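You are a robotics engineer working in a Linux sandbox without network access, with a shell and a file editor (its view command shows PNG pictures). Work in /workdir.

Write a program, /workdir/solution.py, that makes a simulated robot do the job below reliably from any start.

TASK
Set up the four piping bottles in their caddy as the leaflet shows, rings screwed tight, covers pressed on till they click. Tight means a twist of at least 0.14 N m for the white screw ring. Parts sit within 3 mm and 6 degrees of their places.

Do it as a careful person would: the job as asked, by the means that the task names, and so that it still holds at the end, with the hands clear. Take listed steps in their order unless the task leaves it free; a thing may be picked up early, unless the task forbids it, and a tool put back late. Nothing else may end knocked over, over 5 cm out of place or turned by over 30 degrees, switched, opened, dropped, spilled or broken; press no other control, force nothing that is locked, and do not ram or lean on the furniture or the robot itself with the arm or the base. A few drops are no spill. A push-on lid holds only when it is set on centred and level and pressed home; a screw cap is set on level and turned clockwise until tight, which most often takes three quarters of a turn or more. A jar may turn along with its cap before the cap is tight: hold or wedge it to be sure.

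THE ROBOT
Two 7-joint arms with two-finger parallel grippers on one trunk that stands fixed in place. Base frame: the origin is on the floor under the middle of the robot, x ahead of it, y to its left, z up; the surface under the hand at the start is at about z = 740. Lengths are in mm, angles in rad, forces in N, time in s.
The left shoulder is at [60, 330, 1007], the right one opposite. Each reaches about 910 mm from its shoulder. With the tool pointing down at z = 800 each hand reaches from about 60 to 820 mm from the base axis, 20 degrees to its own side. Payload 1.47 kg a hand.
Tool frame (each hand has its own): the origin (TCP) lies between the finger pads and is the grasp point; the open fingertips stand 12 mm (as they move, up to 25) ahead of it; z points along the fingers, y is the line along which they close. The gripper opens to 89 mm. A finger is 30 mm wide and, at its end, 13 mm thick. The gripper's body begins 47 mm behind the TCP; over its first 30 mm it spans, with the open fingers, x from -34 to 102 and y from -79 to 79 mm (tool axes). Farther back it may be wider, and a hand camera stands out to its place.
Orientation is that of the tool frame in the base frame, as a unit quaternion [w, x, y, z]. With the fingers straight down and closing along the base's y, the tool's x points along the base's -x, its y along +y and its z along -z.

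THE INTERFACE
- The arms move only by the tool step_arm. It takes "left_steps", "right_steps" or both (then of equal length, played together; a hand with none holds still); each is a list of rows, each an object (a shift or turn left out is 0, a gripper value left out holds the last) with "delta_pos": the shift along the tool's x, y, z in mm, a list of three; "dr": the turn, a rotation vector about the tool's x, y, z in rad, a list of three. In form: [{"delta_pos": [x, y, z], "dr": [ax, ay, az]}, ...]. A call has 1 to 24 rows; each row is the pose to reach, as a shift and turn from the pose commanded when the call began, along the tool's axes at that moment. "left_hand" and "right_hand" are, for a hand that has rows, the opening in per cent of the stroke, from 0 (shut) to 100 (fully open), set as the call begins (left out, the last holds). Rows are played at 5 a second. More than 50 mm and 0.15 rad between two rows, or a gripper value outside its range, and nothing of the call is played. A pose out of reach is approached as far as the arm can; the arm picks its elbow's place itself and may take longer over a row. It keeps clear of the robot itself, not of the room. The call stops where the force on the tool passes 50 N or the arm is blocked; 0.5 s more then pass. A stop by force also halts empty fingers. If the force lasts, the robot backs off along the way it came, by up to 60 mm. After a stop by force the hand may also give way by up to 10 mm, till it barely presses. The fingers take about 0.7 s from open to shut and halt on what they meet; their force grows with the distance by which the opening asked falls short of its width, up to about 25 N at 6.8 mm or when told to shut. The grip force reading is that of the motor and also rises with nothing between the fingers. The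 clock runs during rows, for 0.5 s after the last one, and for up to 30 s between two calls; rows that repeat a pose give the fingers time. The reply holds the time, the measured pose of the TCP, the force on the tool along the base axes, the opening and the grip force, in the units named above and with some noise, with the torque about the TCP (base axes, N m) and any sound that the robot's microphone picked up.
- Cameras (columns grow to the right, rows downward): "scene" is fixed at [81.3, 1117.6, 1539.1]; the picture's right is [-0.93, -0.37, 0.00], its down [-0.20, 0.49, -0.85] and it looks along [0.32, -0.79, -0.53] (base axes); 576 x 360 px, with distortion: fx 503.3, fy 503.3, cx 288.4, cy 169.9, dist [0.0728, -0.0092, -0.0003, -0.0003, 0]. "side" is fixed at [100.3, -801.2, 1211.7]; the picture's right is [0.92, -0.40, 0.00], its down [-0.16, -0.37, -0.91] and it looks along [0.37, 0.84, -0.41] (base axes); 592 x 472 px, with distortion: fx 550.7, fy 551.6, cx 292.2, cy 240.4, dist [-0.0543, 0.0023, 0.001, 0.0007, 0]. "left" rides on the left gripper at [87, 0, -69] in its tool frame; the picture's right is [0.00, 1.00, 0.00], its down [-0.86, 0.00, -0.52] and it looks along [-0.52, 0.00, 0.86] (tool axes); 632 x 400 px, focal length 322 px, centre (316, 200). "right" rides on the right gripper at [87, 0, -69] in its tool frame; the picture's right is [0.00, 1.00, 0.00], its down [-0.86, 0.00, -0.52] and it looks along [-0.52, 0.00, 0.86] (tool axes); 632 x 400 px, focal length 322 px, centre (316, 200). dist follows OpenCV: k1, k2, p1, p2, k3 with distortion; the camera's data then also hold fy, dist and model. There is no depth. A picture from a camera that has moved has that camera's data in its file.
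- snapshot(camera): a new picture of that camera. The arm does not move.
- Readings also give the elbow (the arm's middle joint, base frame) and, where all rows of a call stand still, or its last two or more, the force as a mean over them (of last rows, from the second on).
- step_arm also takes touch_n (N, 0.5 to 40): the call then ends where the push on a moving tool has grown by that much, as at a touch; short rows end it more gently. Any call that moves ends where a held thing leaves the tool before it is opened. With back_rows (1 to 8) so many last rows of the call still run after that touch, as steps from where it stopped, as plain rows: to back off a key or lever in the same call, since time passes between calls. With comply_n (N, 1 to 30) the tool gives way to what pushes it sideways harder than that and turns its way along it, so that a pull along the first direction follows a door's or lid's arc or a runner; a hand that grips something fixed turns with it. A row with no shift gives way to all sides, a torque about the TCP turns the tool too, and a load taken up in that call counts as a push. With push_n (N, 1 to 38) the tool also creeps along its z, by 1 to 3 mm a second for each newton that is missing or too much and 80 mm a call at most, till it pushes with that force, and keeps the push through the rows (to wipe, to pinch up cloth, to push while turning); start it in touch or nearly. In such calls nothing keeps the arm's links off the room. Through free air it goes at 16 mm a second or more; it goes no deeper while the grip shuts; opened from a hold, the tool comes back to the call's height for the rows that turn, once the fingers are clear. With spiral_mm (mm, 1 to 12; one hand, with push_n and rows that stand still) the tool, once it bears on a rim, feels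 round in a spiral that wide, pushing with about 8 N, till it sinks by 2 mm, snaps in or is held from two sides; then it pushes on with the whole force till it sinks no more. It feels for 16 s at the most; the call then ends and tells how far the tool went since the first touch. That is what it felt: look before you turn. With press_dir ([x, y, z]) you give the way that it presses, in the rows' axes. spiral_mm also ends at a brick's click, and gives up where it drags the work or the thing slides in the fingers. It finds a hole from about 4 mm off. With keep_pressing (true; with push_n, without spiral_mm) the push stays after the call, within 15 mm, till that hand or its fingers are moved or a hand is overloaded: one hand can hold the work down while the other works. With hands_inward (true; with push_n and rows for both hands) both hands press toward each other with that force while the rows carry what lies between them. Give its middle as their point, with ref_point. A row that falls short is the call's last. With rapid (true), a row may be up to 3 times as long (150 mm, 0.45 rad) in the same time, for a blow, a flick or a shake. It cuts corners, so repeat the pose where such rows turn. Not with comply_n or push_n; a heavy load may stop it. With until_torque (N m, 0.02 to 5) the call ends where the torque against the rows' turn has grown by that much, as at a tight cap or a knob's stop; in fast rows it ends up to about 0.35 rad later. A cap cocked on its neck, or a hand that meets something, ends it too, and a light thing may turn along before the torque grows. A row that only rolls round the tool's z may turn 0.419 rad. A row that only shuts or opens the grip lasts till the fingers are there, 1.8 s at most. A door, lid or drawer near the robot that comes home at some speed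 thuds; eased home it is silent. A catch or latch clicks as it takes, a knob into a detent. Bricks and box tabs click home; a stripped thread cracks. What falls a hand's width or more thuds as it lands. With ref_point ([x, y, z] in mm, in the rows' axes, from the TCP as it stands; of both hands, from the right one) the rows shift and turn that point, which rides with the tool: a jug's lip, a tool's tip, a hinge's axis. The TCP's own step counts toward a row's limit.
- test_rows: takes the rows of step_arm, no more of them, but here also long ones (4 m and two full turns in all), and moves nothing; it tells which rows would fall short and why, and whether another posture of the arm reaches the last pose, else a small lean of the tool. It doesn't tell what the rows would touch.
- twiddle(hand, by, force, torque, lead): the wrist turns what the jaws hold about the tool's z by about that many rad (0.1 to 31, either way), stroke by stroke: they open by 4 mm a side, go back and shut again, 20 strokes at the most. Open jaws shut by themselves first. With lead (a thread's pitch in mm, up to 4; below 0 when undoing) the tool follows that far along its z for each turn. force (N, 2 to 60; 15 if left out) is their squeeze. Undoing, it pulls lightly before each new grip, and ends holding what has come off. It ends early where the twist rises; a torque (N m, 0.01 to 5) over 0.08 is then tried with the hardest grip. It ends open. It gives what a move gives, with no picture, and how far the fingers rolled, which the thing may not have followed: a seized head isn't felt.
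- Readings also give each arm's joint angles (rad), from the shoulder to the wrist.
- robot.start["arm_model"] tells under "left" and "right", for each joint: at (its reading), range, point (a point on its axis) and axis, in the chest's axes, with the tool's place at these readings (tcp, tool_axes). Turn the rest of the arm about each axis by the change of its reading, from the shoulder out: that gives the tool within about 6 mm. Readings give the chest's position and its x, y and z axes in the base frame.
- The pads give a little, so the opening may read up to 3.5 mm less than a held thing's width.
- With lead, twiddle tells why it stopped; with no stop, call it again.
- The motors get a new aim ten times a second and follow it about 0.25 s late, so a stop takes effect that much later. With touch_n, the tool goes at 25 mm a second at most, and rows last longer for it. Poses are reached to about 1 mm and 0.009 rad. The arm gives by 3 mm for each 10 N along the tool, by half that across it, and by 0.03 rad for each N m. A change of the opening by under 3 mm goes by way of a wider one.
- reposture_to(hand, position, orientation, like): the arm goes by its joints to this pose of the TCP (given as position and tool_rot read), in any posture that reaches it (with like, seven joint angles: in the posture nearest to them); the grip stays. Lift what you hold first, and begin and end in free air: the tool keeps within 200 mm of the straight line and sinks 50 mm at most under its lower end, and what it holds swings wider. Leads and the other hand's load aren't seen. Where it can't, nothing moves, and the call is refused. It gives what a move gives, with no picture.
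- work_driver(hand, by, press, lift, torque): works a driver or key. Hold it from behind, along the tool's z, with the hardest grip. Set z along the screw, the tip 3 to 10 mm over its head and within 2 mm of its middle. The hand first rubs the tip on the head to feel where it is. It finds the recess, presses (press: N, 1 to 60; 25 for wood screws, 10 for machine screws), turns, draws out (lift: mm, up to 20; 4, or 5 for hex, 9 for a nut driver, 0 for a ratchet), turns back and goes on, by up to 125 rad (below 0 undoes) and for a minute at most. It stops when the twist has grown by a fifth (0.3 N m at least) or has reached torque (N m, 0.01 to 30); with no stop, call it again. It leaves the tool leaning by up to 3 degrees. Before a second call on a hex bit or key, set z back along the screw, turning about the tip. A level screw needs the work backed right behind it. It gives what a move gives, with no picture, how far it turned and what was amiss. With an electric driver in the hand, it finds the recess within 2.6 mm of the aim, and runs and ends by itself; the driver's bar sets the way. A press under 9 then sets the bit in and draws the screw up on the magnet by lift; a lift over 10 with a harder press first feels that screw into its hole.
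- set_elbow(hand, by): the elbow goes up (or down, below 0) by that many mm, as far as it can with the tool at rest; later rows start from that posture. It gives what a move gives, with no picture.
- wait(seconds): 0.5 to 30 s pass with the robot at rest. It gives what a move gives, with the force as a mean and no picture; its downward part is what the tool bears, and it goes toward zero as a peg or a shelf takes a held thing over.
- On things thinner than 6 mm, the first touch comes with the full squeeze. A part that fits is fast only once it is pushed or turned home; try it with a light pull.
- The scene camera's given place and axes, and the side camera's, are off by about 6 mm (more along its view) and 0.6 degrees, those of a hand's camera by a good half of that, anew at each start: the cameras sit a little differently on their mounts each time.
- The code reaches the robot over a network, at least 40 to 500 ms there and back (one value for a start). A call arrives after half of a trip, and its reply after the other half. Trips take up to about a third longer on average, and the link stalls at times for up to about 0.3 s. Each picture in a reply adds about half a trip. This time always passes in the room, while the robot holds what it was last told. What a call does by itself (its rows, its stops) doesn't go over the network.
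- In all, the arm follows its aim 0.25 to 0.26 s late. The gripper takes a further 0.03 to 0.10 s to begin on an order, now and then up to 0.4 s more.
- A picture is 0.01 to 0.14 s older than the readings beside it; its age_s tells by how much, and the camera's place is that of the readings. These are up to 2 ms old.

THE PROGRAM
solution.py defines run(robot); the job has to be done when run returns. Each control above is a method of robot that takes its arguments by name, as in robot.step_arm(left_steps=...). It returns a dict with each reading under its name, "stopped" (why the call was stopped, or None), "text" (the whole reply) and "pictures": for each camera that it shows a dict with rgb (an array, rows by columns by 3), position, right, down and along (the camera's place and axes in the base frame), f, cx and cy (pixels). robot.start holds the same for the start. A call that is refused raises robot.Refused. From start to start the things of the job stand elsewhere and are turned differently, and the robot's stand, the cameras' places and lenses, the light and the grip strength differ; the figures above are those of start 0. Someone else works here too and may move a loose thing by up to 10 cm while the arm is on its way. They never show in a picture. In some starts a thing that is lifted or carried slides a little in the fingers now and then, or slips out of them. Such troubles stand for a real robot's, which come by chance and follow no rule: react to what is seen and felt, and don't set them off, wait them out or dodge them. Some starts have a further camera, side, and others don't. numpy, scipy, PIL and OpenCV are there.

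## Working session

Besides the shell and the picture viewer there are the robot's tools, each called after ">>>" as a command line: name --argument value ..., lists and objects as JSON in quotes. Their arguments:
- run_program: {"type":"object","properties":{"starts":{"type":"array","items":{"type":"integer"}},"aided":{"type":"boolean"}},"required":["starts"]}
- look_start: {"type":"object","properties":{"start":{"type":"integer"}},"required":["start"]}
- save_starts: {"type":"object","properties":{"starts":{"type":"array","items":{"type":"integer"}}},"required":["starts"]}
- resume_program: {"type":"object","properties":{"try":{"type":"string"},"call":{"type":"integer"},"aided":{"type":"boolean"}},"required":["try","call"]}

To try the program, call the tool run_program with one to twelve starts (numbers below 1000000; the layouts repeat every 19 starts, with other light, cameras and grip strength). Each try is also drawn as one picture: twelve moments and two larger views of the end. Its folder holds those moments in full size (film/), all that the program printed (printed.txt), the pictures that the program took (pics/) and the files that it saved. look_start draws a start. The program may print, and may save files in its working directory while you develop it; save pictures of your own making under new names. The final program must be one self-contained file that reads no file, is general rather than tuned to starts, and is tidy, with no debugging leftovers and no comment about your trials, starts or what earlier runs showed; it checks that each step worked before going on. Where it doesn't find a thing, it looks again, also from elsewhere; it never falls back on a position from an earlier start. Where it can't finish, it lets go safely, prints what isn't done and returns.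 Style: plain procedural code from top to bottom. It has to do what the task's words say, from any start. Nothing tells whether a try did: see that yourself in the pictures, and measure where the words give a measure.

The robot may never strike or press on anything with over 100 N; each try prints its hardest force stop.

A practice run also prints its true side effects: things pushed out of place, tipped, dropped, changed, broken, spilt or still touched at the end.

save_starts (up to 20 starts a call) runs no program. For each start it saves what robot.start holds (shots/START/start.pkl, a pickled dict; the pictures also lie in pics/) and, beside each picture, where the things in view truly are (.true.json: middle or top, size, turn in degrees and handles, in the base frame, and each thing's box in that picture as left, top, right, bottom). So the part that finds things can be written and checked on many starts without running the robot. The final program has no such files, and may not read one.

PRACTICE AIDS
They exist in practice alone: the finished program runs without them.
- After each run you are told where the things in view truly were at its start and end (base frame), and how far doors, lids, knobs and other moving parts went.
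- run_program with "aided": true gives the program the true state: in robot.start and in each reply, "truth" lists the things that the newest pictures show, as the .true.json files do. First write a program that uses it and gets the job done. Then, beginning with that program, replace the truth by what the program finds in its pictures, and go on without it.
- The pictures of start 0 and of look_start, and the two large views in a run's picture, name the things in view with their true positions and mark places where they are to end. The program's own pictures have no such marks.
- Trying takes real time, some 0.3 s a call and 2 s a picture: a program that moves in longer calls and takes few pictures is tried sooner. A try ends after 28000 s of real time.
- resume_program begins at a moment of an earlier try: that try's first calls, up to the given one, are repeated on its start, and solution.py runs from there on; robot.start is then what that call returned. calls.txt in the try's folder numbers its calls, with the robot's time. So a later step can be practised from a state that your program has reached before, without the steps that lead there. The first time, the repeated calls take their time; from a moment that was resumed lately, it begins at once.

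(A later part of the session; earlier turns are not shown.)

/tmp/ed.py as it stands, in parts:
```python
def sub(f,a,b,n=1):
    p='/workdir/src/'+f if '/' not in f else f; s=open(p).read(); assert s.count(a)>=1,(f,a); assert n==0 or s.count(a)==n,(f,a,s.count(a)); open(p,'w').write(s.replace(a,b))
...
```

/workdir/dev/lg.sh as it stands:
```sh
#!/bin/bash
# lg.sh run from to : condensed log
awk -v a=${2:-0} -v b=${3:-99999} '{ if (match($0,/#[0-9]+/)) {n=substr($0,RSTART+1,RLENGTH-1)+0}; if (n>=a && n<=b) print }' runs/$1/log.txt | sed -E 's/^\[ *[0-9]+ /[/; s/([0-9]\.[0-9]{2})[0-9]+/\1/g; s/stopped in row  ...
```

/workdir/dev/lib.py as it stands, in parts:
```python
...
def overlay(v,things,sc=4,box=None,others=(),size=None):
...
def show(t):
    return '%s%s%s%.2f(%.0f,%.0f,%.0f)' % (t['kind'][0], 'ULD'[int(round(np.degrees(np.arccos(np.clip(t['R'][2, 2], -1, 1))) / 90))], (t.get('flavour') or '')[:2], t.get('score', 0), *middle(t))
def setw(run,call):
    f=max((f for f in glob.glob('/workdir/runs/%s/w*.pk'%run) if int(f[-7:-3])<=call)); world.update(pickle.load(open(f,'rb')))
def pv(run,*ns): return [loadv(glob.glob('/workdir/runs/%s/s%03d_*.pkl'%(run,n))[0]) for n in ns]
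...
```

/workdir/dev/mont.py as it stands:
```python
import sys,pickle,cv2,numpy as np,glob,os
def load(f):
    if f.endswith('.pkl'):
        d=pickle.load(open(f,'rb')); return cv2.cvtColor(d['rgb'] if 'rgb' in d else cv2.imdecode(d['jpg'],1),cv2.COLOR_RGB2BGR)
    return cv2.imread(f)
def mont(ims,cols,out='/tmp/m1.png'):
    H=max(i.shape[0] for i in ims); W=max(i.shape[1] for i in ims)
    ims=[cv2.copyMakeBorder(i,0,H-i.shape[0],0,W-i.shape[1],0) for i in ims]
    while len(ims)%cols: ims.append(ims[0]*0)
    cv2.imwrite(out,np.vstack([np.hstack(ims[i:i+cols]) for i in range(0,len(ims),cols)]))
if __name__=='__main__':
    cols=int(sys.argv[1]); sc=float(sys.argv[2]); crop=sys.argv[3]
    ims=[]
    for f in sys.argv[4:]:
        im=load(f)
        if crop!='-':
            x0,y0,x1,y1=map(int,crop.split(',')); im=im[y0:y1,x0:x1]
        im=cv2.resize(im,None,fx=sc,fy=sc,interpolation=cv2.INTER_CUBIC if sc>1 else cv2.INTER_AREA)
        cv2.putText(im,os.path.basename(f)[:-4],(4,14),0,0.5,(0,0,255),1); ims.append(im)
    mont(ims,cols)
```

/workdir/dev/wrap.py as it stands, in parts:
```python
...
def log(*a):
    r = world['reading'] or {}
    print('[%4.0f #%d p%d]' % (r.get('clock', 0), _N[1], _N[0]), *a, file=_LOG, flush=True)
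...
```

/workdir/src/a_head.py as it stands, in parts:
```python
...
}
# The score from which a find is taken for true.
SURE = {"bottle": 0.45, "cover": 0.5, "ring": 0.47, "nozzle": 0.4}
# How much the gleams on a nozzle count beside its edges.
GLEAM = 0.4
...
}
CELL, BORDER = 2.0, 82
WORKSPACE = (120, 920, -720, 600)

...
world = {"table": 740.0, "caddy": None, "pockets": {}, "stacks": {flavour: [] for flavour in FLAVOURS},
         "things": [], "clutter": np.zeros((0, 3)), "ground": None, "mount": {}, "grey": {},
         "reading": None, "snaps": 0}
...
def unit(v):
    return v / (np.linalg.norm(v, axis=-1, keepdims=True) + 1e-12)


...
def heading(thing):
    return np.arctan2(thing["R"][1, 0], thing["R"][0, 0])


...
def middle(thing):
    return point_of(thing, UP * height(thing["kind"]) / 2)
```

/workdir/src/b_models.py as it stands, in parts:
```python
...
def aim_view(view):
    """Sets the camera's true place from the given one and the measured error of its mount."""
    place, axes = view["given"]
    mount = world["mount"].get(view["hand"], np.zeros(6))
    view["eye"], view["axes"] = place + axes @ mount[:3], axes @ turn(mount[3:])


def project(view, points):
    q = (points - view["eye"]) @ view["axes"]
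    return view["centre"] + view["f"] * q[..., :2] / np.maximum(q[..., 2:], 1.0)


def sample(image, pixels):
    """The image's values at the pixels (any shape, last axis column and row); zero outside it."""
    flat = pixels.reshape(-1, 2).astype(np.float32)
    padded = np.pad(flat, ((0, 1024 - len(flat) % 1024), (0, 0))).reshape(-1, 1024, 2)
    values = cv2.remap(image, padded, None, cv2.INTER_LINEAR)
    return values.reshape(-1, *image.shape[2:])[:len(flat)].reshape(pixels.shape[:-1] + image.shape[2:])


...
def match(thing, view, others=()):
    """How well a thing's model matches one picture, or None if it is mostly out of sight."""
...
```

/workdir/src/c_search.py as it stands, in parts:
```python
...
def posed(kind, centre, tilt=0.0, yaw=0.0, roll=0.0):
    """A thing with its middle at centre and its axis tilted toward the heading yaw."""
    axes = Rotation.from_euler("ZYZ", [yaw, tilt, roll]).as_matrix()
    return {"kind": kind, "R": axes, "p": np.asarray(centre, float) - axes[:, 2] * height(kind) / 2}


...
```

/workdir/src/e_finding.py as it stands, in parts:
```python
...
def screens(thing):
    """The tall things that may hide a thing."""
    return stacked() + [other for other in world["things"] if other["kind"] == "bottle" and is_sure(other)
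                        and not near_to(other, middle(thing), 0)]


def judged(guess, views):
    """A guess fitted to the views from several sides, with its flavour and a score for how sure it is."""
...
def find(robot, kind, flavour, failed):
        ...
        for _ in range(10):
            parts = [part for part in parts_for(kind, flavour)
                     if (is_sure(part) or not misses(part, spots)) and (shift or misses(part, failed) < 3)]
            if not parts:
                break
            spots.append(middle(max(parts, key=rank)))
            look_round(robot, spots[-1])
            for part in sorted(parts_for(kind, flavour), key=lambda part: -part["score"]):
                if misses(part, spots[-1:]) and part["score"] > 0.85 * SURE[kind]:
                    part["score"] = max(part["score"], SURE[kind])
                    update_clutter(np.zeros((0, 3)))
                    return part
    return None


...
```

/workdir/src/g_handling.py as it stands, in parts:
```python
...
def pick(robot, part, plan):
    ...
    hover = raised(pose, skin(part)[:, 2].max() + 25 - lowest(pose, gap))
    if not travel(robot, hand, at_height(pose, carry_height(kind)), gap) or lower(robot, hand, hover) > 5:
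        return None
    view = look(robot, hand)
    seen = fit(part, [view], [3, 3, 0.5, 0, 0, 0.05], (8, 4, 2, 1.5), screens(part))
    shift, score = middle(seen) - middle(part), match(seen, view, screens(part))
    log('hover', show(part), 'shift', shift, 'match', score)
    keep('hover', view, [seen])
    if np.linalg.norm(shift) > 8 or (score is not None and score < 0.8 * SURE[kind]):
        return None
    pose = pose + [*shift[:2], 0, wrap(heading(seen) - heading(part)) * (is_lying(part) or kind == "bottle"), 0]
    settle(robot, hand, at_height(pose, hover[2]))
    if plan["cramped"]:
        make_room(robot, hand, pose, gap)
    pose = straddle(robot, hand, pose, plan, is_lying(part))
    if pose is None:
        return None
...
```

```bash
cd /workdir; W=260 dev/lg.sh 030_start108 850 1400 | head -50; echo; grep refused runs/030_start11{1,2,8}/log.txt | cut -c1-330 | head -12
```

```text
[#850 p218] height [-0.2 -0.3 91.5] 0.40
[#850 p218] ===== ring pistachio real 3084 cpu 505
[#859 p221] round [489.6 -4. 756.5] [rL0.37(490,-3,755)]
[#911 p245] survey [cUch0.74(380,-122,757), cUra0.69(382,-247,757), nL0.27(426,-641,748), nL0.31(633,-452,741), nL0.31(465,549,752), cUto0.78(427,-372,756), nL0.29(427,-461,746), cUpi0.72(612,-309,761), rU0.26(846,-202,749), rL0.27(195,-241,757), rL0.43(489,-4
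[#917 p248] round [489.2 -3.6 756.9] [rL0.35(489,-3,756)]
[#921 p250] round [ 194.8 -240.7 756.8] []
[#925 p252] round [ 846.1 -201.9 749.2] [rL0.28(819,-126,758)]
[#929 p254] round [ 818.7 -126. 757.9] []
[#980 p278] survey [cUch0.72(380,-122,757), cUra0.67(382,-247,756), nL0.27(426,-641,747), nL0.33(632,-453,743), nL0.25(465,552,752), cUto0.74(427,-372,757), nL0.30(426,-462,747), cUpi0.71(612,-309,760), rL0.29(541,-540,760), rL0.43(489,-4,757), rL0.27(853,-174
[#986 p281] round [489.4 -4. 757.1] [rL0.30(490,-3,755)]
[#992 p284] round [ 541.3 -539.7 759.6] [nL0.28(630,-450,745), rL0.27(540,-541,759)]
[#996 p286] round [ 851. -214.2 756. ] []
[#996 p286] ===== ring pistachio real 3676 cpu 702
[#1002 p289] round [489.9 -3.5 755.2] [rL0.34(490,-4,755)]
[#1008 p292] round [ 539.6 -540.9 759. ] [nL0.29(630,-450,746), rL0.28(540,-539,758)]
[#1059 p316] survey [cUch0.73(380,-122,757), cUra0.70(382,-247,757), nL0.30(465,549,752), cUto0.77(427,-372,756), nL0.30(427,-462,747), cUpi0.71(612,-309,761), nL0.31(426,-636,748), nL0.35(632,-451,745), rL0.25(541,-539,761), rU0.27(848,-202,749), rL0.26(195,-
[#1065 p319] round [489.4 -3.6 756.8] [rL0.36(490,-3,756)]
[#1071 p322] round [ 447.6 -556.8 759.3] [nL0.27(426,-457,747), nL0.28(426,-637,748), rL0.29(540,-540,758), rL0.28(524,-557,759)]
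[#1077 p325] round [ 540.4 -540.2 757.7] [nL0.28(630,-450,746), rL0.26(524,-558,760), rL0.28(540,-539,758)]
[#1081 p327] round [ 847.6 -202.2 748.6] [rL0.27(818,-126,757)]
[#1085 p329] round [ 817.9 -126.4 757.5] [rU0.25(810,-150,750), rL0.25(803,-85,758)]
[#1089 p331] round [ 194.9 -239.9 757.3] []
[#1093 p333] round [803. -85.1 757.5] [rU0.25(813,-157,750), rU0.25(815,-200,750)]
[#1144 p357] survey [cUch0.72(380,-122,756), cUra0.67(382,-246,756), nL0.26(465,550,752), cUto0.75(427,-372,757), cUpi0.71(612,-309,760), nL0.29(426,-461,747), nL0.33(632,-452,744), nL0.26(426,-643,746), rL0.28(524,-560,760), rL0.29(541,-540,760), rL0.42(489,-
[#1150 p360] round [489. -4. 757.5] [rL0.37(490,-3,755)]
[#1156 p363] round [ 541.2 -539.8 759.5] [rL0.26(524,-557,761), rL0.28(541,-539,758)]
[#1160 p365] round [ 850.8 -174.7 754.7] [rU0.28(813,-268,749), rL0.28(773,-127,756), rL0.28(767,-108,757)]
[#1166 p368] round [ 767.2 -107.7 756.6] []
[#1172 p371] round [ 813.1 -267.5 748.8] [rL0.29(815,-162,757)]
[#1176 p373] round [ 815.1 -162.2 757.5] []
[#1176 p373] ===== ring pistachio real 4374 cpu 958
[#1182 p376] round [489.7 -3.3 755.5] [rL0.35(490,-3,755)]
[#1188 p379] round [ 540.7 -538.9 757.5] [rL0.27(540,-539,758)]
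[#1239 p403] survey [cUch0.74(380,-122,757), cUra0.70(382,-246,757), nL0.30(465,550,752), cUto0.78(427,-372,756), cUpi0.71(612,-309,760), nL0.30(426,-462,748), rL0.43(489,-4,757), nL0.32(637,-452,742), rU0.25(845,-202,750), rL0.28(194,-241,757), rL0.26(429,-63
[#1245 p406] round [489.2 -3.8 757.4] [rL0.35(489,-3,756)]
[#1249 p408] round [ 194.4 -241.1 756.8] []
[#1255 p411] round [ 428.7 -631.3 755.9] [rL0.27(533,-611,757)]
[#1261 p414] round [ 533.2 -610.5 757. ] [rL0.27(533,-612,757), rL0.26(527,-539,758)]
[#1267 p417] round [ 527.4 -539.4 757.8] [nL0.30(426,-462,748), rL0.27(527,-540,757)]
[#1271 p419] round [ 845.3 -202.1 749.8] [rL0.28(820,-125,757)]
[#1275 p421] round [ 820.3 -125.4 757. ] []
[#1326 p445] survey [cUch0.72(380,-122,757), cUra0.67(382,-246,757), nL0.26(465,550,752), cUto0.75(427,-372,757), cUpi0.70(612,-309,760), nL0.31(426,-462,747), nL0.29(631,-450,745), rL0.29(541,-540,759), rL0.26(428,-633,756), rL0.43(489,-4,757), rL0.27(851,-17
[#1332 p448] round [489.2 -3.9 756.9] [rL0.36(490,-4,755)]
[#1338 p451] round [ 541.1 -539.9 759.1] [rL0.28(540,-541,758)]
[#1342 p453] round [ 850.4 -212.8 755.9] []
[#1344 p453] ===== end real 4906 cpu 1181

runs/030_start111/log.txt:[2623 #1095 p246] refused 1 left [ 264.2 -195.2  960.    45.     0. ] [ 264.2 -195.2  960. ] [ 1.2  0.3 -0.   1.7 -0.   1.2 -1.2] : it found no way there; nothing moved
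runs/030_start112/log.txt:[1878 #649 p161] refused 1 left [563.6 235.6 960.   39.5  64.2] [563.6 235.6 960. ] [-0.5  1.2  1.1  0.8 -0.   2.1 -2. ] : it found no way there; nothing moved
runs/030_start112/log.txt:[1878 #649 p161] refused 3 left [563.6 235.6 960.   39.5  64.2] [ 514.8   21.3 1079.8] [-0.8  0.2  1.4  1.7 -0.1  1.1 -2.2] : it found no way there; nothing moved
runs/030_start112/log.txt:[1878 #649 p161] refused 3 left [563.6 235.6 960.   39.5  64.2] [ 564.1  128.1 1076. ] [-0.6  0.7  1.2  1.3 -0.   1.6 -2.1] : it found no way there; nothing moved
runs/030_start112/log.txt:[1878 #649 p161] refused 3 left [563.6 235.6 960.   39.5  64.2] [563.6 235.6 960. ] [-0.5  1.2  1.1  0.8 -0.   2.1 -2. ] : it found no way there; nothing moved
runs/030_start112/log.txt:[1878 #649 p161] refused 1 left [513.9 235.3 960.   38.1  64.2] [513.9 235.3 960. ] [-0.7  1.1  1.2  1.3 -0.   2.  -2. ] : it found no way there; nothing moved
runs/030_start118/log.txt:[ 353 #195 p60] refused 1 left [558.7 309.8 985.   48.1  64.4] [ 574.7  196.6 1034.9] [ 1.   0.1 -0.8  1.8  0.1  1.1  1.1] : it found no way there; nothing moved
runs/030_start118/log.txt:[ 353 #195 p60] refused 1 left [558.7 309.8 985.   48.1  64.4] [561.6 169.2 932.3] [ 0.5  0.4 -0.2  1.5  0.   1.4  0.1] : it found no way there; nothing moved
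runs/030_start118/log.txt:[ 353 #195 p60] refused 1 left [558.7 309.8 985.   48.1  64.4] [542.6 176.8 886. ] [-0.1  0.8  0.5  1.2  0.   1.8 -0.9] : it found no way there; nothing moved
runs/030_start118/log.txt:[ 353 #195 p60] refused 1 left [558.7 309.8 985.   48.1  64.4] [558.7 309.8 985. ] [-0.7  1.2  1.1  0.9 -0.   2.1 -2. ] : it found no way there; nothing moved
runs/030_start118/log.txt:[ 353 #195 p60] refused 3 left [558.7 309.8 985.   48.1  64.4] [ 575.1  210.9 1042.6] [ 1.2 -0.1 -1.   1.9  0.1  1.   1.5] : it found no way there; nothing moved
runs/030_start118/log.txt:[ 353 #195 p60] refused 3 left [558.7 309.8 985.   48.1  64.4] [ 573.1  183.8 1008.4] [ 0.8  0.2 -0.6  1.7  0.1  1.2  0.8] : it found no way there; nothing moved
```

```bash
cd /workdir; cat dev/lib.py; ls runs/030_start108 | grep -E "s2(19|2[0-1])|w08"; W=220 dev/lg.sh 030_start110 | tail -22 | cut -c1-200; W=220 dev/lg.sh 030_start109 | tail -30 | cut -c1-200
```

```text
import glob,pickle,json,os,sys,time
for f in sorted(glob.glob('/workdir/src/[a-y]_*.py')): exec(compile(open(f).read(),f,'exec'))
np.set_printoptions(precision=2,suppress=True,linewidth=200)
sys.path.insert(0,'/workdir/dev')
from mont import mont
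from tools import truth
def qR(q): return Rotation.from_quat([q[1],q[2],q[3],q[0]]).as_matrix()
def loadv(f):
    d=pickle.load(open(f,'rb')); h=d['cam']; r=d['read']
    if 'jpg' in d: d['rgb']=cv2.imdecode(d.pop('jpg'),1)
    v=make_view(d,h,np.array(r[h+'_position'],float),qR(r[h+'_tool_rot']),r[h+'_finger_gap']); v['rgb']=d['rgb']; v['file']=f; v['truth']=d.get('truth'); v['raw']=d
    return v
def loadvs(pat): return [loadv(f) for f in sorted(glob.glob('/workdir/runs/'+pat))]
def T(kind,x,y,z,yaw=0,**k): return dict(kind=kind,p=np.array([x,y,z],float),R=turn([0,0,np.radians(yaw)]),**k)
def overlay(v,things,sc=4,box=None,others=(),size=None):
    px=np.vstack([expected_edges(t,v,others)[1] for t in things]+[np.zeros((0,2))])
    if box is None:
        c=project(v,middle(things[0])) if len(px)==0 else (px.min(0)+px.max(0))/2
        hw=int(max(20,0 if len(px)==0 else np.ptp(px,axis=0).max()/2+10)); box=(int(c[0])-hw,int(c[1])-hw,2*hw,2*hw)
    if size: sc=size/box[2]
    M=np.array([[sc,0,-box[0]*sc],[0,sc,-box[1]*sc]],float)
    im=cv2.warpAffine(np.ascontiguousarray(v['rgb'][...,::-1]),M,(int(box[2]*sc),int(box[3]*sc)),flags=cv2.INTER_CUBIC)
    for p in px: cv2.circle(im,tuple(np.round((p-box[:2])*sc).astype(int).tolist()),1,(255,0,0),-1)
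    return im
def label(im,s,y=12): cv2.putText(im,s,(2,y),0,0.4,(0,0,255),1); return im
def log(*a): print(*a)
def keep(*a): pass
def mark(*a): pass
def show(t):
    return '%s%s%s%.2f(%.0f,%.0f,%.0f)' % (t['kind'][0], 'ULD'[int(round(np.degrees(np.arccos(np.clip(t['R'][2, 2], -1, 1))) / 90))], (t.get('flavour') or '')[:2], t.get('score', 0), *middle(t))
def setw(run,call):
    f=max((f for f in glob.glob('/workdir/runs/%s/w*.pk'%run) if int(f[-7:-3])<=call)); world.update(pickle.load(open(f,'rb')))
def pv(run,*ns): return [loadv(glob.glob('/workdir/runs/%s/s%03d_*.pkl'%(run,n))[0]) for n in ns]
def kept(run,n,tag='*'): return [(f.split('_')[-1][:-3],)+pickle.load(open(f,'rb')) for f in sorted(glob.glob('/workdir/runs/%s/k%03d_%s.pk'%(run,n,tag)))]
s219_right.pkl
s220_right.pkl
s221_right.pkl
w0804.pk
w0835.pk
w0850.pk
[#1085 p415] round [ 191.8 -243.5 748.4] []
[#1091 p418] round [ 217.5 -681.1 756.7] []
[#1097 p421] round [ 425.3 -836.5 748.2] [nL0.32(425,-836,747), nL0.28(423,-747,747)]
[#1103 p424] round [ 425.9 -561.5 746. ] [rU0.68(380,-453,749), cUch0.71(493,-481,755), nL0.27(426,-562,747)]
[#1109 p427] round [ 763.1 -116.6 749.3] [rU0.59(711,-125,748)]
[#1115 p430] round [ 636.3 -552.7 744.7] [cUto0.76(639,-485,756), nL0.29(641,-553,745)]
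[#1121 p433] round [ 423. -746.7 746.8] [nL0.29(426,-740,747), nL0.29(423,-831,748)]
[#1129 p436] round [468.9 446. 745.7] [nL0.32(467,449,748)]
[#1137 p439] round [ 416.4 -241.9 757.3] [cUra0.75(464,-315,760), rU0.66(350,-230,749), nU0.27(416,-242,758), nL0.26(354,-205,747)]
[#1143 p442] round [ 354. -205.3 747.1] [rU0.66(350,-230,749), nU0.28(416,-242,758)]
[#1194 p466] survey [nL0.29(426,-740,747), nL0.29(423,-831,748), rU0.70(379,-453,750), rU0.63(621,-65,749), cUpi0.74(616,-364,761), cUch0.75(492,-481,756), nL0.29(425,-560,748), rU0.66(711,-125,749), 
[#1199 p468] round [191.9 181.5 748.2] []
[#1205 p471] round [466.5 452.2 750.3] [nL0.30(466,449,750)]
[#1213 p474] round [ 633.8 -551. 748. ] [cUto0.75(639,-485,756), nL0.30(640,-552,746)]
[#1219 p477] round [ 425.2 -560.4 748.3] [rU0.70(379,-453,750), cUch0.71(492,-481,756), nL0.27(425,-562,748), nL0.27(443,-647,751)]
[#1225 p480] round [ 423.3 -831. 748. ] [nL0.26(426,-742,747), nL0.31(424,-837,747)]
[#1231 p483] round [ 155. -446.1 747.3] []
[#1241 p486] round [452.9 206.7 745.4] [nL0.27(453,206,744)]
[#1249 p489] round [ 443.4 -646.8 751. ] [nL0.26(428,-756,748)]
[#1255 p492] round [ 428.3 -755.7 747.5] [nL0.31(425,-836,746), nL0.31(426,-742,748)]
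[#1261 p494] round [830.7 245.7 753.4] [nL0.26(808,142,748), nL0.29(778,264,749)]
[#1263 p494] ===== end real 4105 cpu 1051
[#1387 p423] closed 23.9 28.1 [-0.3 -0.2 0. ] [0.2, -0.6, -0.3]
[#1391 p424] seat bottle [1.2 1.6 0. ] 0.57
[#1392 p424] lower right left 0.3 None [0.4, -0.5, 0.2]
[#1393 p425] grip 0.62 [-0.1 -0.9 33.6] was [-0. -0. 35.9] axis [ 1.2 -0.6 -100. ] was [ 0.1 0.2 -100. ]
[#1393 p425] seat bottle [ 0.1 -0.2 -0. ] 0.57
[#1396 p425] lower right left 12.0 TOUCH [-0.5, 0.0, 0.3]
[#1399 p426] seated cover [-0.1 0.1 0.5] 0.82
[#1399 p426] ===== press pistachio real 5339 cpu 1050
[#1402 p427] seat bottle [-1.4 -0.7 0. ] 0.54
[#1406 p427] lower right left 10.2 TOUCH [0.5, 0.2, -0.1]
[#1407 p427] pressed True
[#1407 p427] ===== end real 5358 cpu 1051
[#1407 p427] Traceback (most recent call last):
 File "solution.py", line 1712, in run
 (_MAIN or _run)(robot)
 ~~~~~~~~~~~~~~~^^^^^^^
 File "solution.py", line 1645, in run
 do_job(robot)
 ~~~~~~^^^^^^^
 File "solution.py", line 1636, in do_job
 set_up(robot, kind, flavour)
 ~~~~~~^^^^^^^^^^^^^^^^^^^^^^
 File "solution.py", line 1520, in set_up
 mark(kind, flavour)
 ~~~~^^^^^^^^^^^^^^^
 File "solution.py", line 1691, in mark
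 mark(end); raise SystemError(watchdog)
 ^^^^^^^^^^^^^^^^^^^^^^^^^^^^^
SystemError: watchdog
```

```bash
cd /workdir; W=200 dev/lg.sh 030_start109 | awk '/cover toffee/{f=1} f' | grep -v -E "^\[#[0-9]+ p[0-9]+\] (seat|grip|survey)" | head -70 | cut -c1-190
```

```text
[#751 p170] ===== cover toffee real 2852 cpu 227
[#758 p173] round [ 240. -421.8 755.5] [cUto0.78(240,-422,756), cUch0.72(296,-445,755)]
[#758 p173] plan (right, array([ 243.2, -425. , 774.3, 315. , 17.2]), 48.0, 24.0, False, room 25.7)
[#763 p173] lower right left -1.0 None [-0.3, 0.6, 1.0]
[#764 p174] hover cUto0.78(240,-422,756) shift [-0.4 0.1 0. ] match 0.77
[#767 p174] lower right left 0.6 None [-0.6, 0.0, -0.5]
[#769 p174] closed 24.6 27.6 [ 0.4 -0.3 -0.4] [0.1, -0.6, 0.6]
[#774 p174] DROP cover [ 257.6 -180.2 959.9]
[#781 p177] round [ 257.6 -180.2 740. ] []
[#781 p177] ===== cover toffee real 2918 cpu 235
[#839 p204] round [ 385.1 -529.7 755.2] [cUch0.69(296,-445,755), cUto0.40(461,-529,756)]
[#845 p207] round [ 460.9 -528.9 756.3] [cUto0.36(461,-529,755)]
[#900 p233] round [ 122.5 -227.6 752.6] [cLto0.55(122,-228,752)]
[#900 p233] plan None
[#900 p233] sweep None
[#900 p233] ===== cover toffee real 3467 cpu 414
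[#904 p235] round [ 122. -227.7 752.5] [cLto0.52(122,-227,752)]
[#904 p235] plan None
[#904 p235] sweep None
[#904 p235] ===== cover toffee real 3502 cpu 426
[#908 p237] round [ 121.8 -227.5 751.7] [cLto0.53(122,-227,752)]
[#908 p237] plan None
[#908 p237] sweep None
[#908 p237] ===== cover toffee real 3538 cpu 438
[#963 p263] round [ 121.7 -227.4 752. ] [cLto0.52(122,-228,752)]
[#963 p263] plan None
[#963 p263] sweep None
[#963 p263] ===== cover toffee real 3860 cpu 546
[#1018 p289] round [ 122.2 -227.7 751.7] [cLto0.51(123,-228,752)]
[#1018 p289] plan None
[#1018 p289] sweep None
[#1018 p289] ===== cover toffee real 4056 cpu 615
[#1073 p315] round [ 122.6 -227.7 752.1] [cLto0.52(123,-228,752)]
[#1073 p315] plan None
[#1073 p315] sweep None
[#1073 p315] ===== cover toffee real 4306 cpu 708
[#1128 p341] round [ 122.9 -227.8 752.1] [cLto0.52(123,-228,752)]
[#1128 p341] plan None
[#1128 p341] sweep None
[#1128 p341] ===== cover toffee real 4488 cpu 789
[#1183 p367] round [ 123.1 -227.9 752. ] [cLto0.51(123,-228,752)]
[#1183 p367] plan None
[#1183 p367] sweep None
[#1183 p367] ===== cover chocolate real 4720 cpu 897
[#1189 p370] round [ 296.2 -444.7 755.7] [cUch0.71(296,-445,755)]
[#1189 p370] plan (right, array([ 296.3, -444.8, 774.4, 270. , 0. ]), 48.0, 24.0, False, room 15.1)
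[#1194 p370] lower right left 0.6 None [-0.2, -0.4, 0.0]
[#1195 p371] hover cUch0.71(296,-445,755) shift [-0.6 -0.2 0.2] match 0.74
[#1196 p371] lower right left -0.4 None [0.5, -0.4, -0.5]
[#1200 p371] closed 24.2 27.9 [-0.3 0. -0.2] [0.0, 0.1, 0.3]
[#1205 p372] lower right left 0.3 None [0.1, 1.3, -0.1]
[#1209 p373] lower right left 11.5 TOUCH [0.5, -0.2, 0.4]
[#1212 p374] ===== press chocolate real 4812 cpu 911
[#1220 p375] lower left left 10.9 TOUCH [0.4, -0.3, 0.6]
[#1221 p375] pressed True
[#1221 p375] ===== cover raspberry real 4836 cpu 912
[#1229 p378] round [492.1 -6.7 755.9] [cUra0.69(492,-7,756)]
[#1229 p378] plan (right, array([491.9, -6.6, 775.5, 330. , 0. ]), 48.0, 24.0, False, room 30.0)
[#1234 p378] lower right left -0.0 None [0.3, -0.4, 0.4]
[#1235 p379] hover cUra0.69(492,-7,756) shift [-0.7 -0.3 0.1] match 0.78
[#1237 p379] lower right left -0.3 None [0.8, -0.3, 0.1]
[#1242 p379] closed 24.4 28.1 [-0.3 0.1 -0.1] [0.2, -0.4, 0.1]
[#1247 p380] lower right left -0.2 None [0.1, 1.2, 0.3]
[#1252 p381] lower right left 12.3 TOUCH [-0.7, -0.1, 0.4]
[#1255 p382] ===== press raspberry real 4926 cpu 921
[#1261 p383] lower left left 11.3 TOUCH [0.2, 0.2, 0.1]
[#1262 p383] pressed True
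[#1262 p383] ===== cover pistachio real 4942 cpu 922
[#1270 p386] round [ 566.7 -159.4 756.5] [cUpi0.74(567,-159,756)]
[#1270 p386] plan (right, array([ 566.8, -159.4, 775.2, 0. , 0. ]), 48.0, 24.0, False, room 22.7)
```

```bash
cd /workdir; cat > /tmp/t1.py <<'E'
exec(open('/workdir/dev/lib.py').read())
setw('030_start108',850)
vs=pv('030_start108',219,220,221)
g=posed('ring',(489.6,-3.5,756.9),np.pi/2,0)
best=max((judged(posed('ring',(489.6,-3.5,756.9),np.pi/2,a),vs) for a in np.arange(0,3.14,0.26)),key=lambda t:t['score'])
print(show(best),best['R'][:,2],[match(best,v,screens(best)) for v in vs], world['caddy']['p'],heading(world['caddy']))
ims=[]
for v in vs:
    c=project(v,middle(best)).astype(int)
    ims.append(overlay(v,[best],box=(c[0]-60,c[1]-60,120,120),size=400,others=screens(best)))
mont(ims,3)
E
python3 /tmp/t1.py
```

```text
rL0.37(490,-3,755) [-0.9  -0.44 -0.02] [0.45206457447369885, 0.3821026711776389, None] [422.83  93.96 739.66] -1.4941214942447347
```

View /tmp/m1.png

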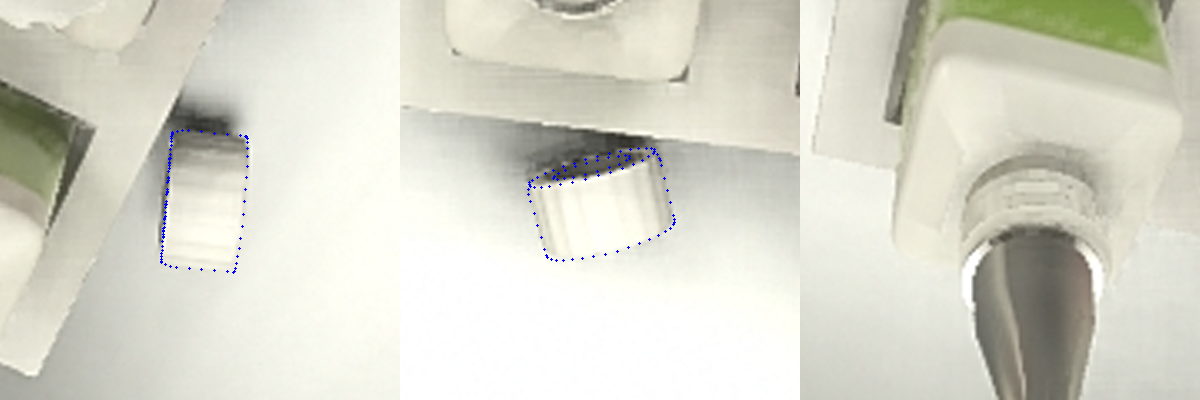

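```bash
cd /workdir; cat > /tmp/t2.py <<'E'
import re,glob,collections
rows=collections.defaultdict(dict)
for f in glob.glob('/workdir/runs/0[23]*/log.txt'):
    run=f.split('/')[-2]
    if int(run[:3])<20: continue
    for l in open(f):
        if ' round ' in l:
            for k,s,fl,sc,x,y,z in re.findall(r"'([bnrc])([ULD])([a-z]*)([0-9.]+)\((-?\d+),(-?\d+),(\d+)\)",l):
                sc=float(sc); key=(run,round(int(x)/30),round(int(y)/30))
                if sc>rows[k].get(key,(0,))[0]: rows[k][key]=(sc,s+fl,x,y,z)
for k,lo,hi in (('r',0.30,0.5),('n',0.33,0.42),('c',0.36,0.52),('b',0.3,0.48)):
    print(k,sorted([(v[0],kk[0][:3]+'/'+kk[0][9:],*v[1:]) for kk,v in rows[k].items() if lo<=v[0]<=hi])[:40])
E
python3 /tmp/t2.py | sed "s/'//g" | cut -c1-1800
```

```text
r [(0.3, 023/81, L, 451, -691, 757), (0.3, 030/107, L, 420, -558, 757), (0.3, 030/107, L, 479, -612, 756), (0.3, 030/107, U, 795, -143, 749), (0.31, 023/81, L, 538, -689, 756), (0.31, 030/107, L, 404, -539, 756), (0.31, 030/107, L, 491, -540, 756), (0.4, 030/108, L, 490, -4, 757), (0.43, 023/90, L, 428, 106, 756), (0.45, 023/90, L, 485, 267, 755), (0.45, 030/111, L, 410, 267, 755), (0.49, 030/111, L, 453, 67, 756), (0.5, 023/79, L, 481, 262, 756)]
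n [(0.33, 023/78, L, 467, 451, 749), (0.33, 023/84, L, 386, -503, 745), (0.33, 023/84, L, 586, -502, 747), (0.33, 030/110, L, 425, -837, 745), (0.34, 021/86, L, 434, -552, 744), (0.34, 023/78, L, 641, -551, 746), (0.34, 030/108, L, 426, -463, 746), (0.35, 023/84, L, 522, -782, 749), (0.35, 023/84, L, 531, -792, 751), (0.37, 023/78, L, 575, -820, 749), (0.37, 023/84, L, 359, -776, 746), (0.37, 023/84, L, 491, -487, 747), (0.38, 023/82, L, 191, -244, 748), (0.38, 030/111, U, 331, -447, 755), (0.39, 021/82, L, 191, -256, 748), (0.4, 023/78, L, 581, -842, 751), (0.4, 023/82, U, 617, -448, 756), (0.4, 025/95, U, 438, -308, 761), (0.4, 030/114, U, 438, -309, 760), (0.41, 023/79, U, 442, -338, 760), (0.41, 025/105, U, 496, -483, 757), (0.41, 025/96, U, 421, -373, 760), (0.41, 030/118, U, 561, -385, 760), (0.42, 021/82, U, 617, -449, 755), (0.42, 025/102, U, 359, -336, 762), (0.42, 025/98, L, 489, -470, 749), (0.42, 030/111, U, 492, -438, 755)]
c [(0.37, 021/90, Uto, 460, -599, 756), (0.38, 021/90, Uto, 384, -528, 756), (0.39, 023/90, Uch, 460, -599, 757), (0.4, 030/109, Uto, 461, -529, 756), (0.41, 021/90, Uto, 460, -528, 756), (0.48, 030/114, Lra, 468, 34, 752), (0.49, 030/116, Lto, 567, -27, 751), (0.52, 030/114, Lra, 587, 152, 752)]
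b [(0.4, 023/81, Lch, 517, -105, 761), (0.4, 023/81, Lch, 518, -138, 761), (0.4, 030/111, Lto, 441, -95, 762)]
```

```bash
cd /workdir; grep -h "slot" runs/030*/log.txt; free -m; cat /sys/fs/cgroup/memory.max /sys/fs/cgroup/memory.peak 2>/dev/null; ps aux --sort=-rss | head -5 | cut -c1-200; grep -n '"image"\|"edges"\|"level"' src/*.py | cut -c1-170; du -sh runs; df -h /workdir | tail -1
```

```text
[ 110 #75 p34] slot 3 MB 358
[ 109 #77 p34] slot 6 MB 359
[  95 #72 p34] slot 0 MB 360
[ 104 #77 p34] slot 0 MB 345
[ 102 #72 p34] slot 1 MB 360
[ 141 #82 p34] slot 3 MB 345
[  98 #72 p34] slot 2 MB 360
[ 102 #77 p34] slot 4 MB 360
[ 112 #75 p34] slot 2 MB 345
[ 111 #81 p34] slot 5 MB 345
               total        used        free      shared  buff/cache   available
Mem:            3987         372        3321          13         554        3614
Swap:              0           0           0
USER       PID %CPU %MEM    VSZ   RSS TTY      STAT START   TIME COMMAND
root         1  1.0  0.3  68376 13540 ?        S<Ll 16:30   4:22 /process_api --firecracker-init --addr 0.0.0.0:2024 --max-ws-buffer-size 32768 --block-local-connections --log-vsock-port 5002 --contro
agent     1372  0.0  0.1   5864  4856 ?        Ss   16:36   0:00 bash /dev/fd/3
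agent     4707  0.0  0.1   7112  4216 ?        R    23:39   0:00 ps aux --sort=-rss
src/b_models.py:125:    view = {"hand": hand, "image": image, "tcp": tcp, "tool": tool, "gap": gap, "f": picture["f"],
src/b_models.py:128:            "edges": twice / (cv2.dilate(power, np.ones((3, 3))) + floor)[..., None]}
src/b_models.py:189:    edges = sample(view["edges"], pixels)
src/b_models.py:219:    slope = np.linalg.norm(sample(view["image"], line + step) - sample(view["image"], line - step), axis=2)
src/c_search.py:7:    if "level" not in view:
src/c_search.py:9:        twice = view["edges"][..., 0] + 1j * view["edges"][..., 1]
src/c_search.py:15:        view["level"] = cv2.pyrDown(field.astype(np.float32))
src/c_search.py:16:    return view["level"]
src/c_search.py:105:    small = cv2.resize(np.log(view["image"].mean(2) + 20), None, fx=0.5, fy=0.5, interpolation=cv2.INTER_AREA)
src/c_search.py:143:        pixels = np.vstack([view["image"][::6, ::6][view["clear"][::6, ::6] > 0] for view in views if view["hand"] == hand])
src/c_search.py:161:            colours.append(np.log((np.median(sample(view["image"], pixels), 0) + 5) / world["grey"][view["hand"]]))
7.0G	runs
/dev/vda        252G  8.4G   73G  11% /
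```

```bash
cd /workdir; cat > /tmp/e1.py <<'E'
exec(open('/workdir/dev/ed.py').read())
sub('a_head.py','''# The score from which a find is taken for true.
SURE = {"bottle": 0.45, "cover": 0.5, "ring": 0.47, "nozzle": 0.4}
''','''# The scores from which a find is taken for true: in a survey, and after a close look from three sides.
SURE = {"bottle": 0.45, "cover": 0.5, "ring": 0.47, "nozzle": 0.4}
LIKELY = {"bottle": 0.38, "cover": 0.43, "ring": 0.34, "nozzle": 0.34}
''')
sub('a_head.py','''CELL, BORDER = 2.0, 82
''','''# The search grid's cell in mm and its margin in cells; pictures are kept as integers, FINE to a unit.
CELL, BORDER, FINE = 2.0, 82, 128
''')
sub('b_models.py','''    view = {"hand": hand, "image": image, "tcp": tcp, "tool": tool, "gap": gap, "f": picture["f"],
''','''    edges = twice / (cv2.dilate(power, np.ones((3, 3))) + floor)[..., None]
    view = {"hand": hand, "tcp": tcp, "tool": tool, "f": picture["f"],
''')
sub('b_models.py','''            "edges": twice / (cv2.dilate(power, np.ones((3, 3))) + floor)[..., None]}
''','''            "image": np.round(FINE * image).astype(np.int16), "edges": np.round(FINE * edges).astype(np.int16)}
''')
sub('b_models.py','''    values = cv2.remap(image, padded, None, cv2.INTER_LINEAR)
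''','''    values = cv2.remap(image, padded, None, cv2.INTER_LINEAR) / np.float32(FINE if image.dtype == np.int16 else 1)
''')
sub('c_search.py','''twice = view["edges"][..., 0] + 1j * view["edges"][..., 1]
''','''twice = (view["edges"][..., 0] + 1j * view["edges"][..., 1]) / FINE
''')
sub('c_search.py','''np.log(view["image"].mean(2) + 20)''','''np.log(view["image"].mean(2, np.float32) / FINE + 20)''')
sub('c_search.py','''        pixels = np.vstack([view["image"][::6, ::6][view["clear"][::6, ::6] > 0] for view in views if view["hand"] == hand])
''','''        own = [view for view in views if view["hand"] == hand]
        pixels = np.vstack([view["image"][::6, ::6][view["clear"][::6, ::6] > 0] for view in own]) / FINE
''')
sub('e_finding.py','''part["score"] > 0.85 * SURE[kind]:''','''part["score"] > LIKELY[kind]:''')
sub('g_handling.py','''score < 0.8 * SURE[kind])''','''score < 0.94 * LIKELY[kind])''')
E
python3 /tmp/e1.py; grep -n 'view\["gap"\]\|\["gap"\]' src/*.py | cut -c1-120; python3 /tmp/prof.py 030_start113
```

```text
src/g_handling.py:71:    for gap in plan["gap"] + np.array([0, 6, 12]):
src/g_handling.py:75:        if short < 1.5 or not world["reading"]["stopped"] or gap > plan["gap"] + 10:
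src/g_handling.py:89:    kind, hand, pose, gap = part["kind"], plan["hand"], plan["pose"], plan["gap"]
src/g_handling.py:275:    log('plan', plan and (plan["hand"], plan["pose"] * [1, 1, 1, 57.3, 57.3], plan["gap"], plan["w
imports {'VmHWM': 95, 'RssAnon': 46, 'RssFile': 49} cpu 1
survey {'VmHWM': 203, 'RssAnon': 133, 'RssFile': 54} cpu 3
caddy {'VmHWM': 228, 'RssAnon': 154, 'RssFile': 56} cpu 20
True
cal {'VmHWM': 238, 'RssAnon': 156, 'RssFile': 56} cpu 22
before relief {'VmHWM': 277, 'RssAnon': 208, 'RssFile': 57} cpu 51
relief {'VmHWM': 292, 'RssAnon': 215, 'RssFile': 57} cpu 75
stock {'VmHWM': 292, 'RssAnon': 155, 'RssFile': 58} cpu 75
[272.07  15.24 739.69] {'toffee': -112.8, 'chocolate': -37.6, 'raspberry': 37.6, 'pistachio': 112.8} {'left': array([ 0.05, -6.13,  4.77,  0.  , -0.  ,  0.  ]), 'right': array([ 0.22,  1.04,  3.7 ,  0.  , -0.01,  0.01])} 13803 ['bUch0.65(503,304,799)', 'bUpi0.61(304,277,799)', 'bUra0.54(434,74,799)', 'bUto0.58(392,271,799)', 'cUch0.74(225,-186,756)', 'cUpi0.77(591,-181,756)', 'cUra0.71(533,-114,756)', 'cUto0.79(596,-398,755)', 'nL0.46(343,-213,748)', 'nU0.26(257,465,757)', 'nU0.26(257,573,757)', 'nU0.26(258,519,755)', 'nU0.26(494,-553,756)', 'nU0.30(177,-722,757)', 'nU0.31(719,-170,758)', 'nU0.35(721,-212,759)', 'nU0.36(725,-254,757)', 'nU0.45(228,-380,755)', 'nU0.52(418,-12,755)', 'nU0.53(540,125,755)', 'rU0.66(445,-116,749)', 'rU0.68(591,-104,749)', 'rU0.68(597,-267,748)', 'rU0.70(253,-481,749)']
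```

```bash
cd /workdir; grep -H -i -E "held thing|thud" runs/0{17,20,25}*/moves.txt | sed -E 's/runs\///; s/\/moves.txt//; s/ +/ /g' | cut -c1-230 | head -40
```

```text
017_start58:#768 p164 [ 1684] step_arm right [503.8 168.2 958.7] F [-1.7, 2.0, -2.2] gap 0.1 {} ['heard: thud, thud', 'stopped in row 19 (right hand): the held thing left the tool; the comm']
017_start62:#92 p38 [ 202] step_arm right [ 545.8 -109.8 984.4] F [-1.1, 0.2, 0.5] gap 0.0 {} ['heard: thud', 'stopped in row 8 (right hand): the held thing left the tool; the comma']
017_start65:#330 p86 [ 724] step_arm right [ 605.9 -451.8 772.6] F [-0.1, -0.5, 0.1] gap 0.2 {'right_hand': 0.0} ['stopped in row 3 (right hand): the held thing left the tool; the comma']
017_start65:#348 p90 [ 772] step_arm left [ 400.4 -173.1 780.2] F [0.5, -0.7, 0.6] gap 0.0 {'left_hand': 0.0} ['stopped in row 5 (left hand): the held thing left the tool; the comman']
017_start65:#407 p102 [ 913] step_arm right [ 589.6 -459.3 780.8] F [0.2, 0.7, 1.0] gap 0.1 {} ['stopped in row 1 (right hand): the held thing left the tool; the comma']
017_start66:#621 p145 [ 1492] step_arm right [591.1 6.1 945.9] F [0.7, 0.6, 1.4] gap 0.3 {} ['stopped in row 9 (right hand): the held thing left the tool; the comma']
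017_start71:#196 p61 [ 412] step_arm left [389.5 117.6 983.8] F [-1.7, -3.9, 0.3] gap 0.0 {} ['heard: thud', 'stopped in row 8 (left hand): the held thing left the tool; the comman']
025_start100:#653 p159 [ 1688] step_arm right [718.5 -89.3 957.7] F [0.0, -0.6, 0.9] gap 0.0 {} ['heard: thud', 'stopped in row 10 (right hand): the held thing left the tool; the comm']
025_start100:#817 p201 [ 2036] reposture_to right [ 597.8 -137. 960.9] F [-0.5, 0.4, 0.6] gap 7.4 {'hand': 'right', 'position': [598.0228349124791, -136.82554902644546, 960.7], 'orientation': [-0.20635440861698848, 0.2367401973050
025_start100:#818 p201 [ 2037] reposture_to right [ 599. -137.2 958.9] F [-0.3, 0.2, 1.2] gap 0.0 {'hand': 'right', 'position': [603.7680559484454, -146.70555590477449, 960.7], 'orientation': [-0.06388653889655455, 0.2984549509576
025_start106:#161 p52 [ 305] reposture_to left [306.4 -9. 985.3] F [-0.2, 0.5, 0.4] gap 0.0 {'hand': 'left', 'position': [307.0968308120851, -8.674329897794754, 985.0], 'orientation': [-3.2867529012688367e-05, 0.7259935481241444, 
025_start98:#266 p73 [ 500] step_arm left [376.4 -98.5 793.3] F [0.5, 0.3, 0.4] gap 0.2 {} ['stopped in row 7 (left hand): the held thing left the tool; the comman']grep: runs/020*/moves.txt: No such file or directory
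```

```bash
cd /workdir; ls shots | tr '\n' ' '; python3 - <<'E'
import json,glob
for f in sorted(glob.glob('/workdir/shots/*/pics/*scene*.true.json')+glob.glob('/workdir/shots/*/*scene*.true.json'))[:1]:
    d=json.load(open(f)); print(f)
    for t in (d if isinstance(d,list) else d.get('things',d)): print(str(t)[:170])
E
```

```text
0 1 10 11 12 13 14 15 16 17 18 2 3 4 5 6 7 8 9 /workdir/shots/0/pics/000_scene.true.json
{'name': 'bottle caddy', 'centre': [404.0, 111.0, 761.0], 'size': [304.0, 76.0, 42.0], 'yaw': 89.0, 'tilt': 0, 'foot_top_z': [740.0, 782.0], 'box': [282, 168, 350, 247]}
{'name': 'toffee bottle', 'centre': [638.0, -55.0, 798.0], 'size': [44.0, 44.0, 116.0], 'yaw': -138.0, 'tilt': 0, 'foot_top_z': [740.0, 856.0], 'box': [253, 130, 271, 169
{'name': 'steel star nozzle', 'centre': [665.0, -273.0, 748.0], 'size': [22.0, 22.0, 32.0], 'yaw': -171.0, 'tilt': 103, 'foot_top_z': [731.0, 765.0], 'box': [278, 125, 28
{'name': 'chocolate bottle', 'centre': [418.0, 433.0, 798.0], 'size': [44.0, 44.0, 116.0], 'yaw': -113.0, 'tilt': 0, 'foot_top_z': [740.0, 856.0], 'box': [247, 253, 276, 
{'name': 'steel star nozzle', 'centre': [438.0, -309.0, 760.0], 'size': [22.0, 22.0, 32.0], 'yaw': 25.0, 'tilt': 0, 'foot_top_z': [744.0, 776.0], 'box': [346, 129, 353, 1
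{'name': 'raspberry bottle', 'centre': [642.0, 140.0, 798.0], 'size': [44.0, 44.0, 116.0], 'yaw': 156.0, 'tilt': 0, 'foot_top_z': [740.0, 856.0], 'box': [220, 161, 242, 2
{'name': 'steel star nozzle', 'centre': [325.0, -17.0, 756.0], 'size': [22.0, 22.0, 32.0], 'yaw': 9.0, 'tilt': 0, 'foot_top_z': [740.0, 772.0], 'box': [356, 183, 363, 195
{'name': 'pistachio bottle', 'centre': [350.0, 327.0, 798.0], 'size': [44.0, 44.0, 116.0], 'yaw': 94.0, 'tilt': 0, 'foot_top_z': [740.0, 856.0], 'box': [298, 230, 322, 27
{'name': 'steel star nozzle', 'centre': [567.0, 22.0, 756.0], 'size': [22.0, 22.0, 32.0], 'yaw': 61.0, 'tilt': 0, 'foot_top_z': [740.0, 772.0], 'box': [271, 172, 278, 184
{'name': 'white screw ring', 'centre': [362.0, -95.0, 749.0], 'size': [34.0, 34.0, 18.0], 'yaw': 80.0, 'tilt': 0, 'foot_top_z': [740.0, 758.0], 'box': [349, 168, 361, 180
{'name': 'orange tip cover', 'centre': [439.0, -90.0, 757.0], 'size': [25.0, 25.0, 33.0], 'yaw': -10.0, 'tilt': 0, 'foot_top_z': [740.0, 773.0], 'box': [325, 161, 333, 17
{'name': 'white screw ring', 'centre': [486.0, -18.0, 749.0], 'size': [34.0, 34.0, 18.0], 'yaw': -172.0, 'tilt': 0, 'foot_top_z': [740.0, 758.0], 'box': [300, 172, 311, 1
{'name': 'brown tip cover', 'centre': [665.0, -188.0, 757.0], 'size': [25.0, 25.0, 33.0], 'yaw': -26.0, 'tilt': 0, 'foot_top_z': [740.0, 773.0], 'box': [269, 132, 276, 14
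{'name': 'white screw ring', 'centre': [447.0, -377.0, 749.0], 'size': [34.0, 34.0, 18.0], 'yaw': -179.0, 'tilt': 0, 'foot_top_z': [740.0, 758.0], 'box': [348, 123, 358, 
{'name': 'pink tip cover', 'centre': [592.0, -378.0, 757.0], 'size': [25.0, 25.0, 33.0], 'yaw': -92.0, 'tilt': 0, 'foot_top_z': [740.0, 773.0]}
{'name': 'white screw ring', 'centre': [569.0, -77.0, 749.0], 'size': [34.0, 34.0, 18.0], 'yaw': -115.0, 'tilt': 0, 'foot_top_z': [740.0, 758.0], 'box': [282, 158, 293, 1
```

```bash
cd /workdir; cat > /tmp/t3.py <<'E'
exec(open('/workdir/dev/lib.py').read())
names=set()
for f in glob.glob('/workdir/shots/*/pics/*.true.json'):
    d=json.load(open(f)); names|={t['name'] for t in (d if isinstance(d,list) else d.get('things',d))}
print(names)
ims=[]
for run in ('030_start113','030_start107'):
    vs=pv(run,*range(1,25)); setw(run,100)
    # rectified table mosaic from the nearest view
    xs,ys=np.meshgrid(np.arange(900,100,-1.0),np.arange(600,-750,-1.0),indexing='ij'); P=np.dstack([xs,ys,np.full(xs.shape,741.)])
    best=np.full(xs.shape,1e9); out=np.zeros((*xs.shape,3),np.uint8)
    for v in vs:
        aim_view(v); px=project(v,P).astype(np.float32); ok=cv2.remap(v['clear'],px,None,cv2.INTER_NEAREST)>0
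        d=np.where(ok,np.linalg.norm(P-v['eye'],axis=2),1e9); m=d<best
        out[m]=cv2.remap(v['rgb'][...,::-1].copy(),px,None,cv2.INTER_CUBIC)[m]; best=np.minimum(best,d)
    ims.append(out)
cv2.imwrite('/tmp/m1.png',np.vstack(ims))
E
python3 /tmp/t3.py
```

```text
{'white screw ring', 'chocolate bottle', 'orange tip cover', 'pistachio bottle', 'bottle caddy', 'pink tip cover', 'raspberry bottle', 'brown tip cover', 'steel star nozzle', 'toffee bottle'}
```

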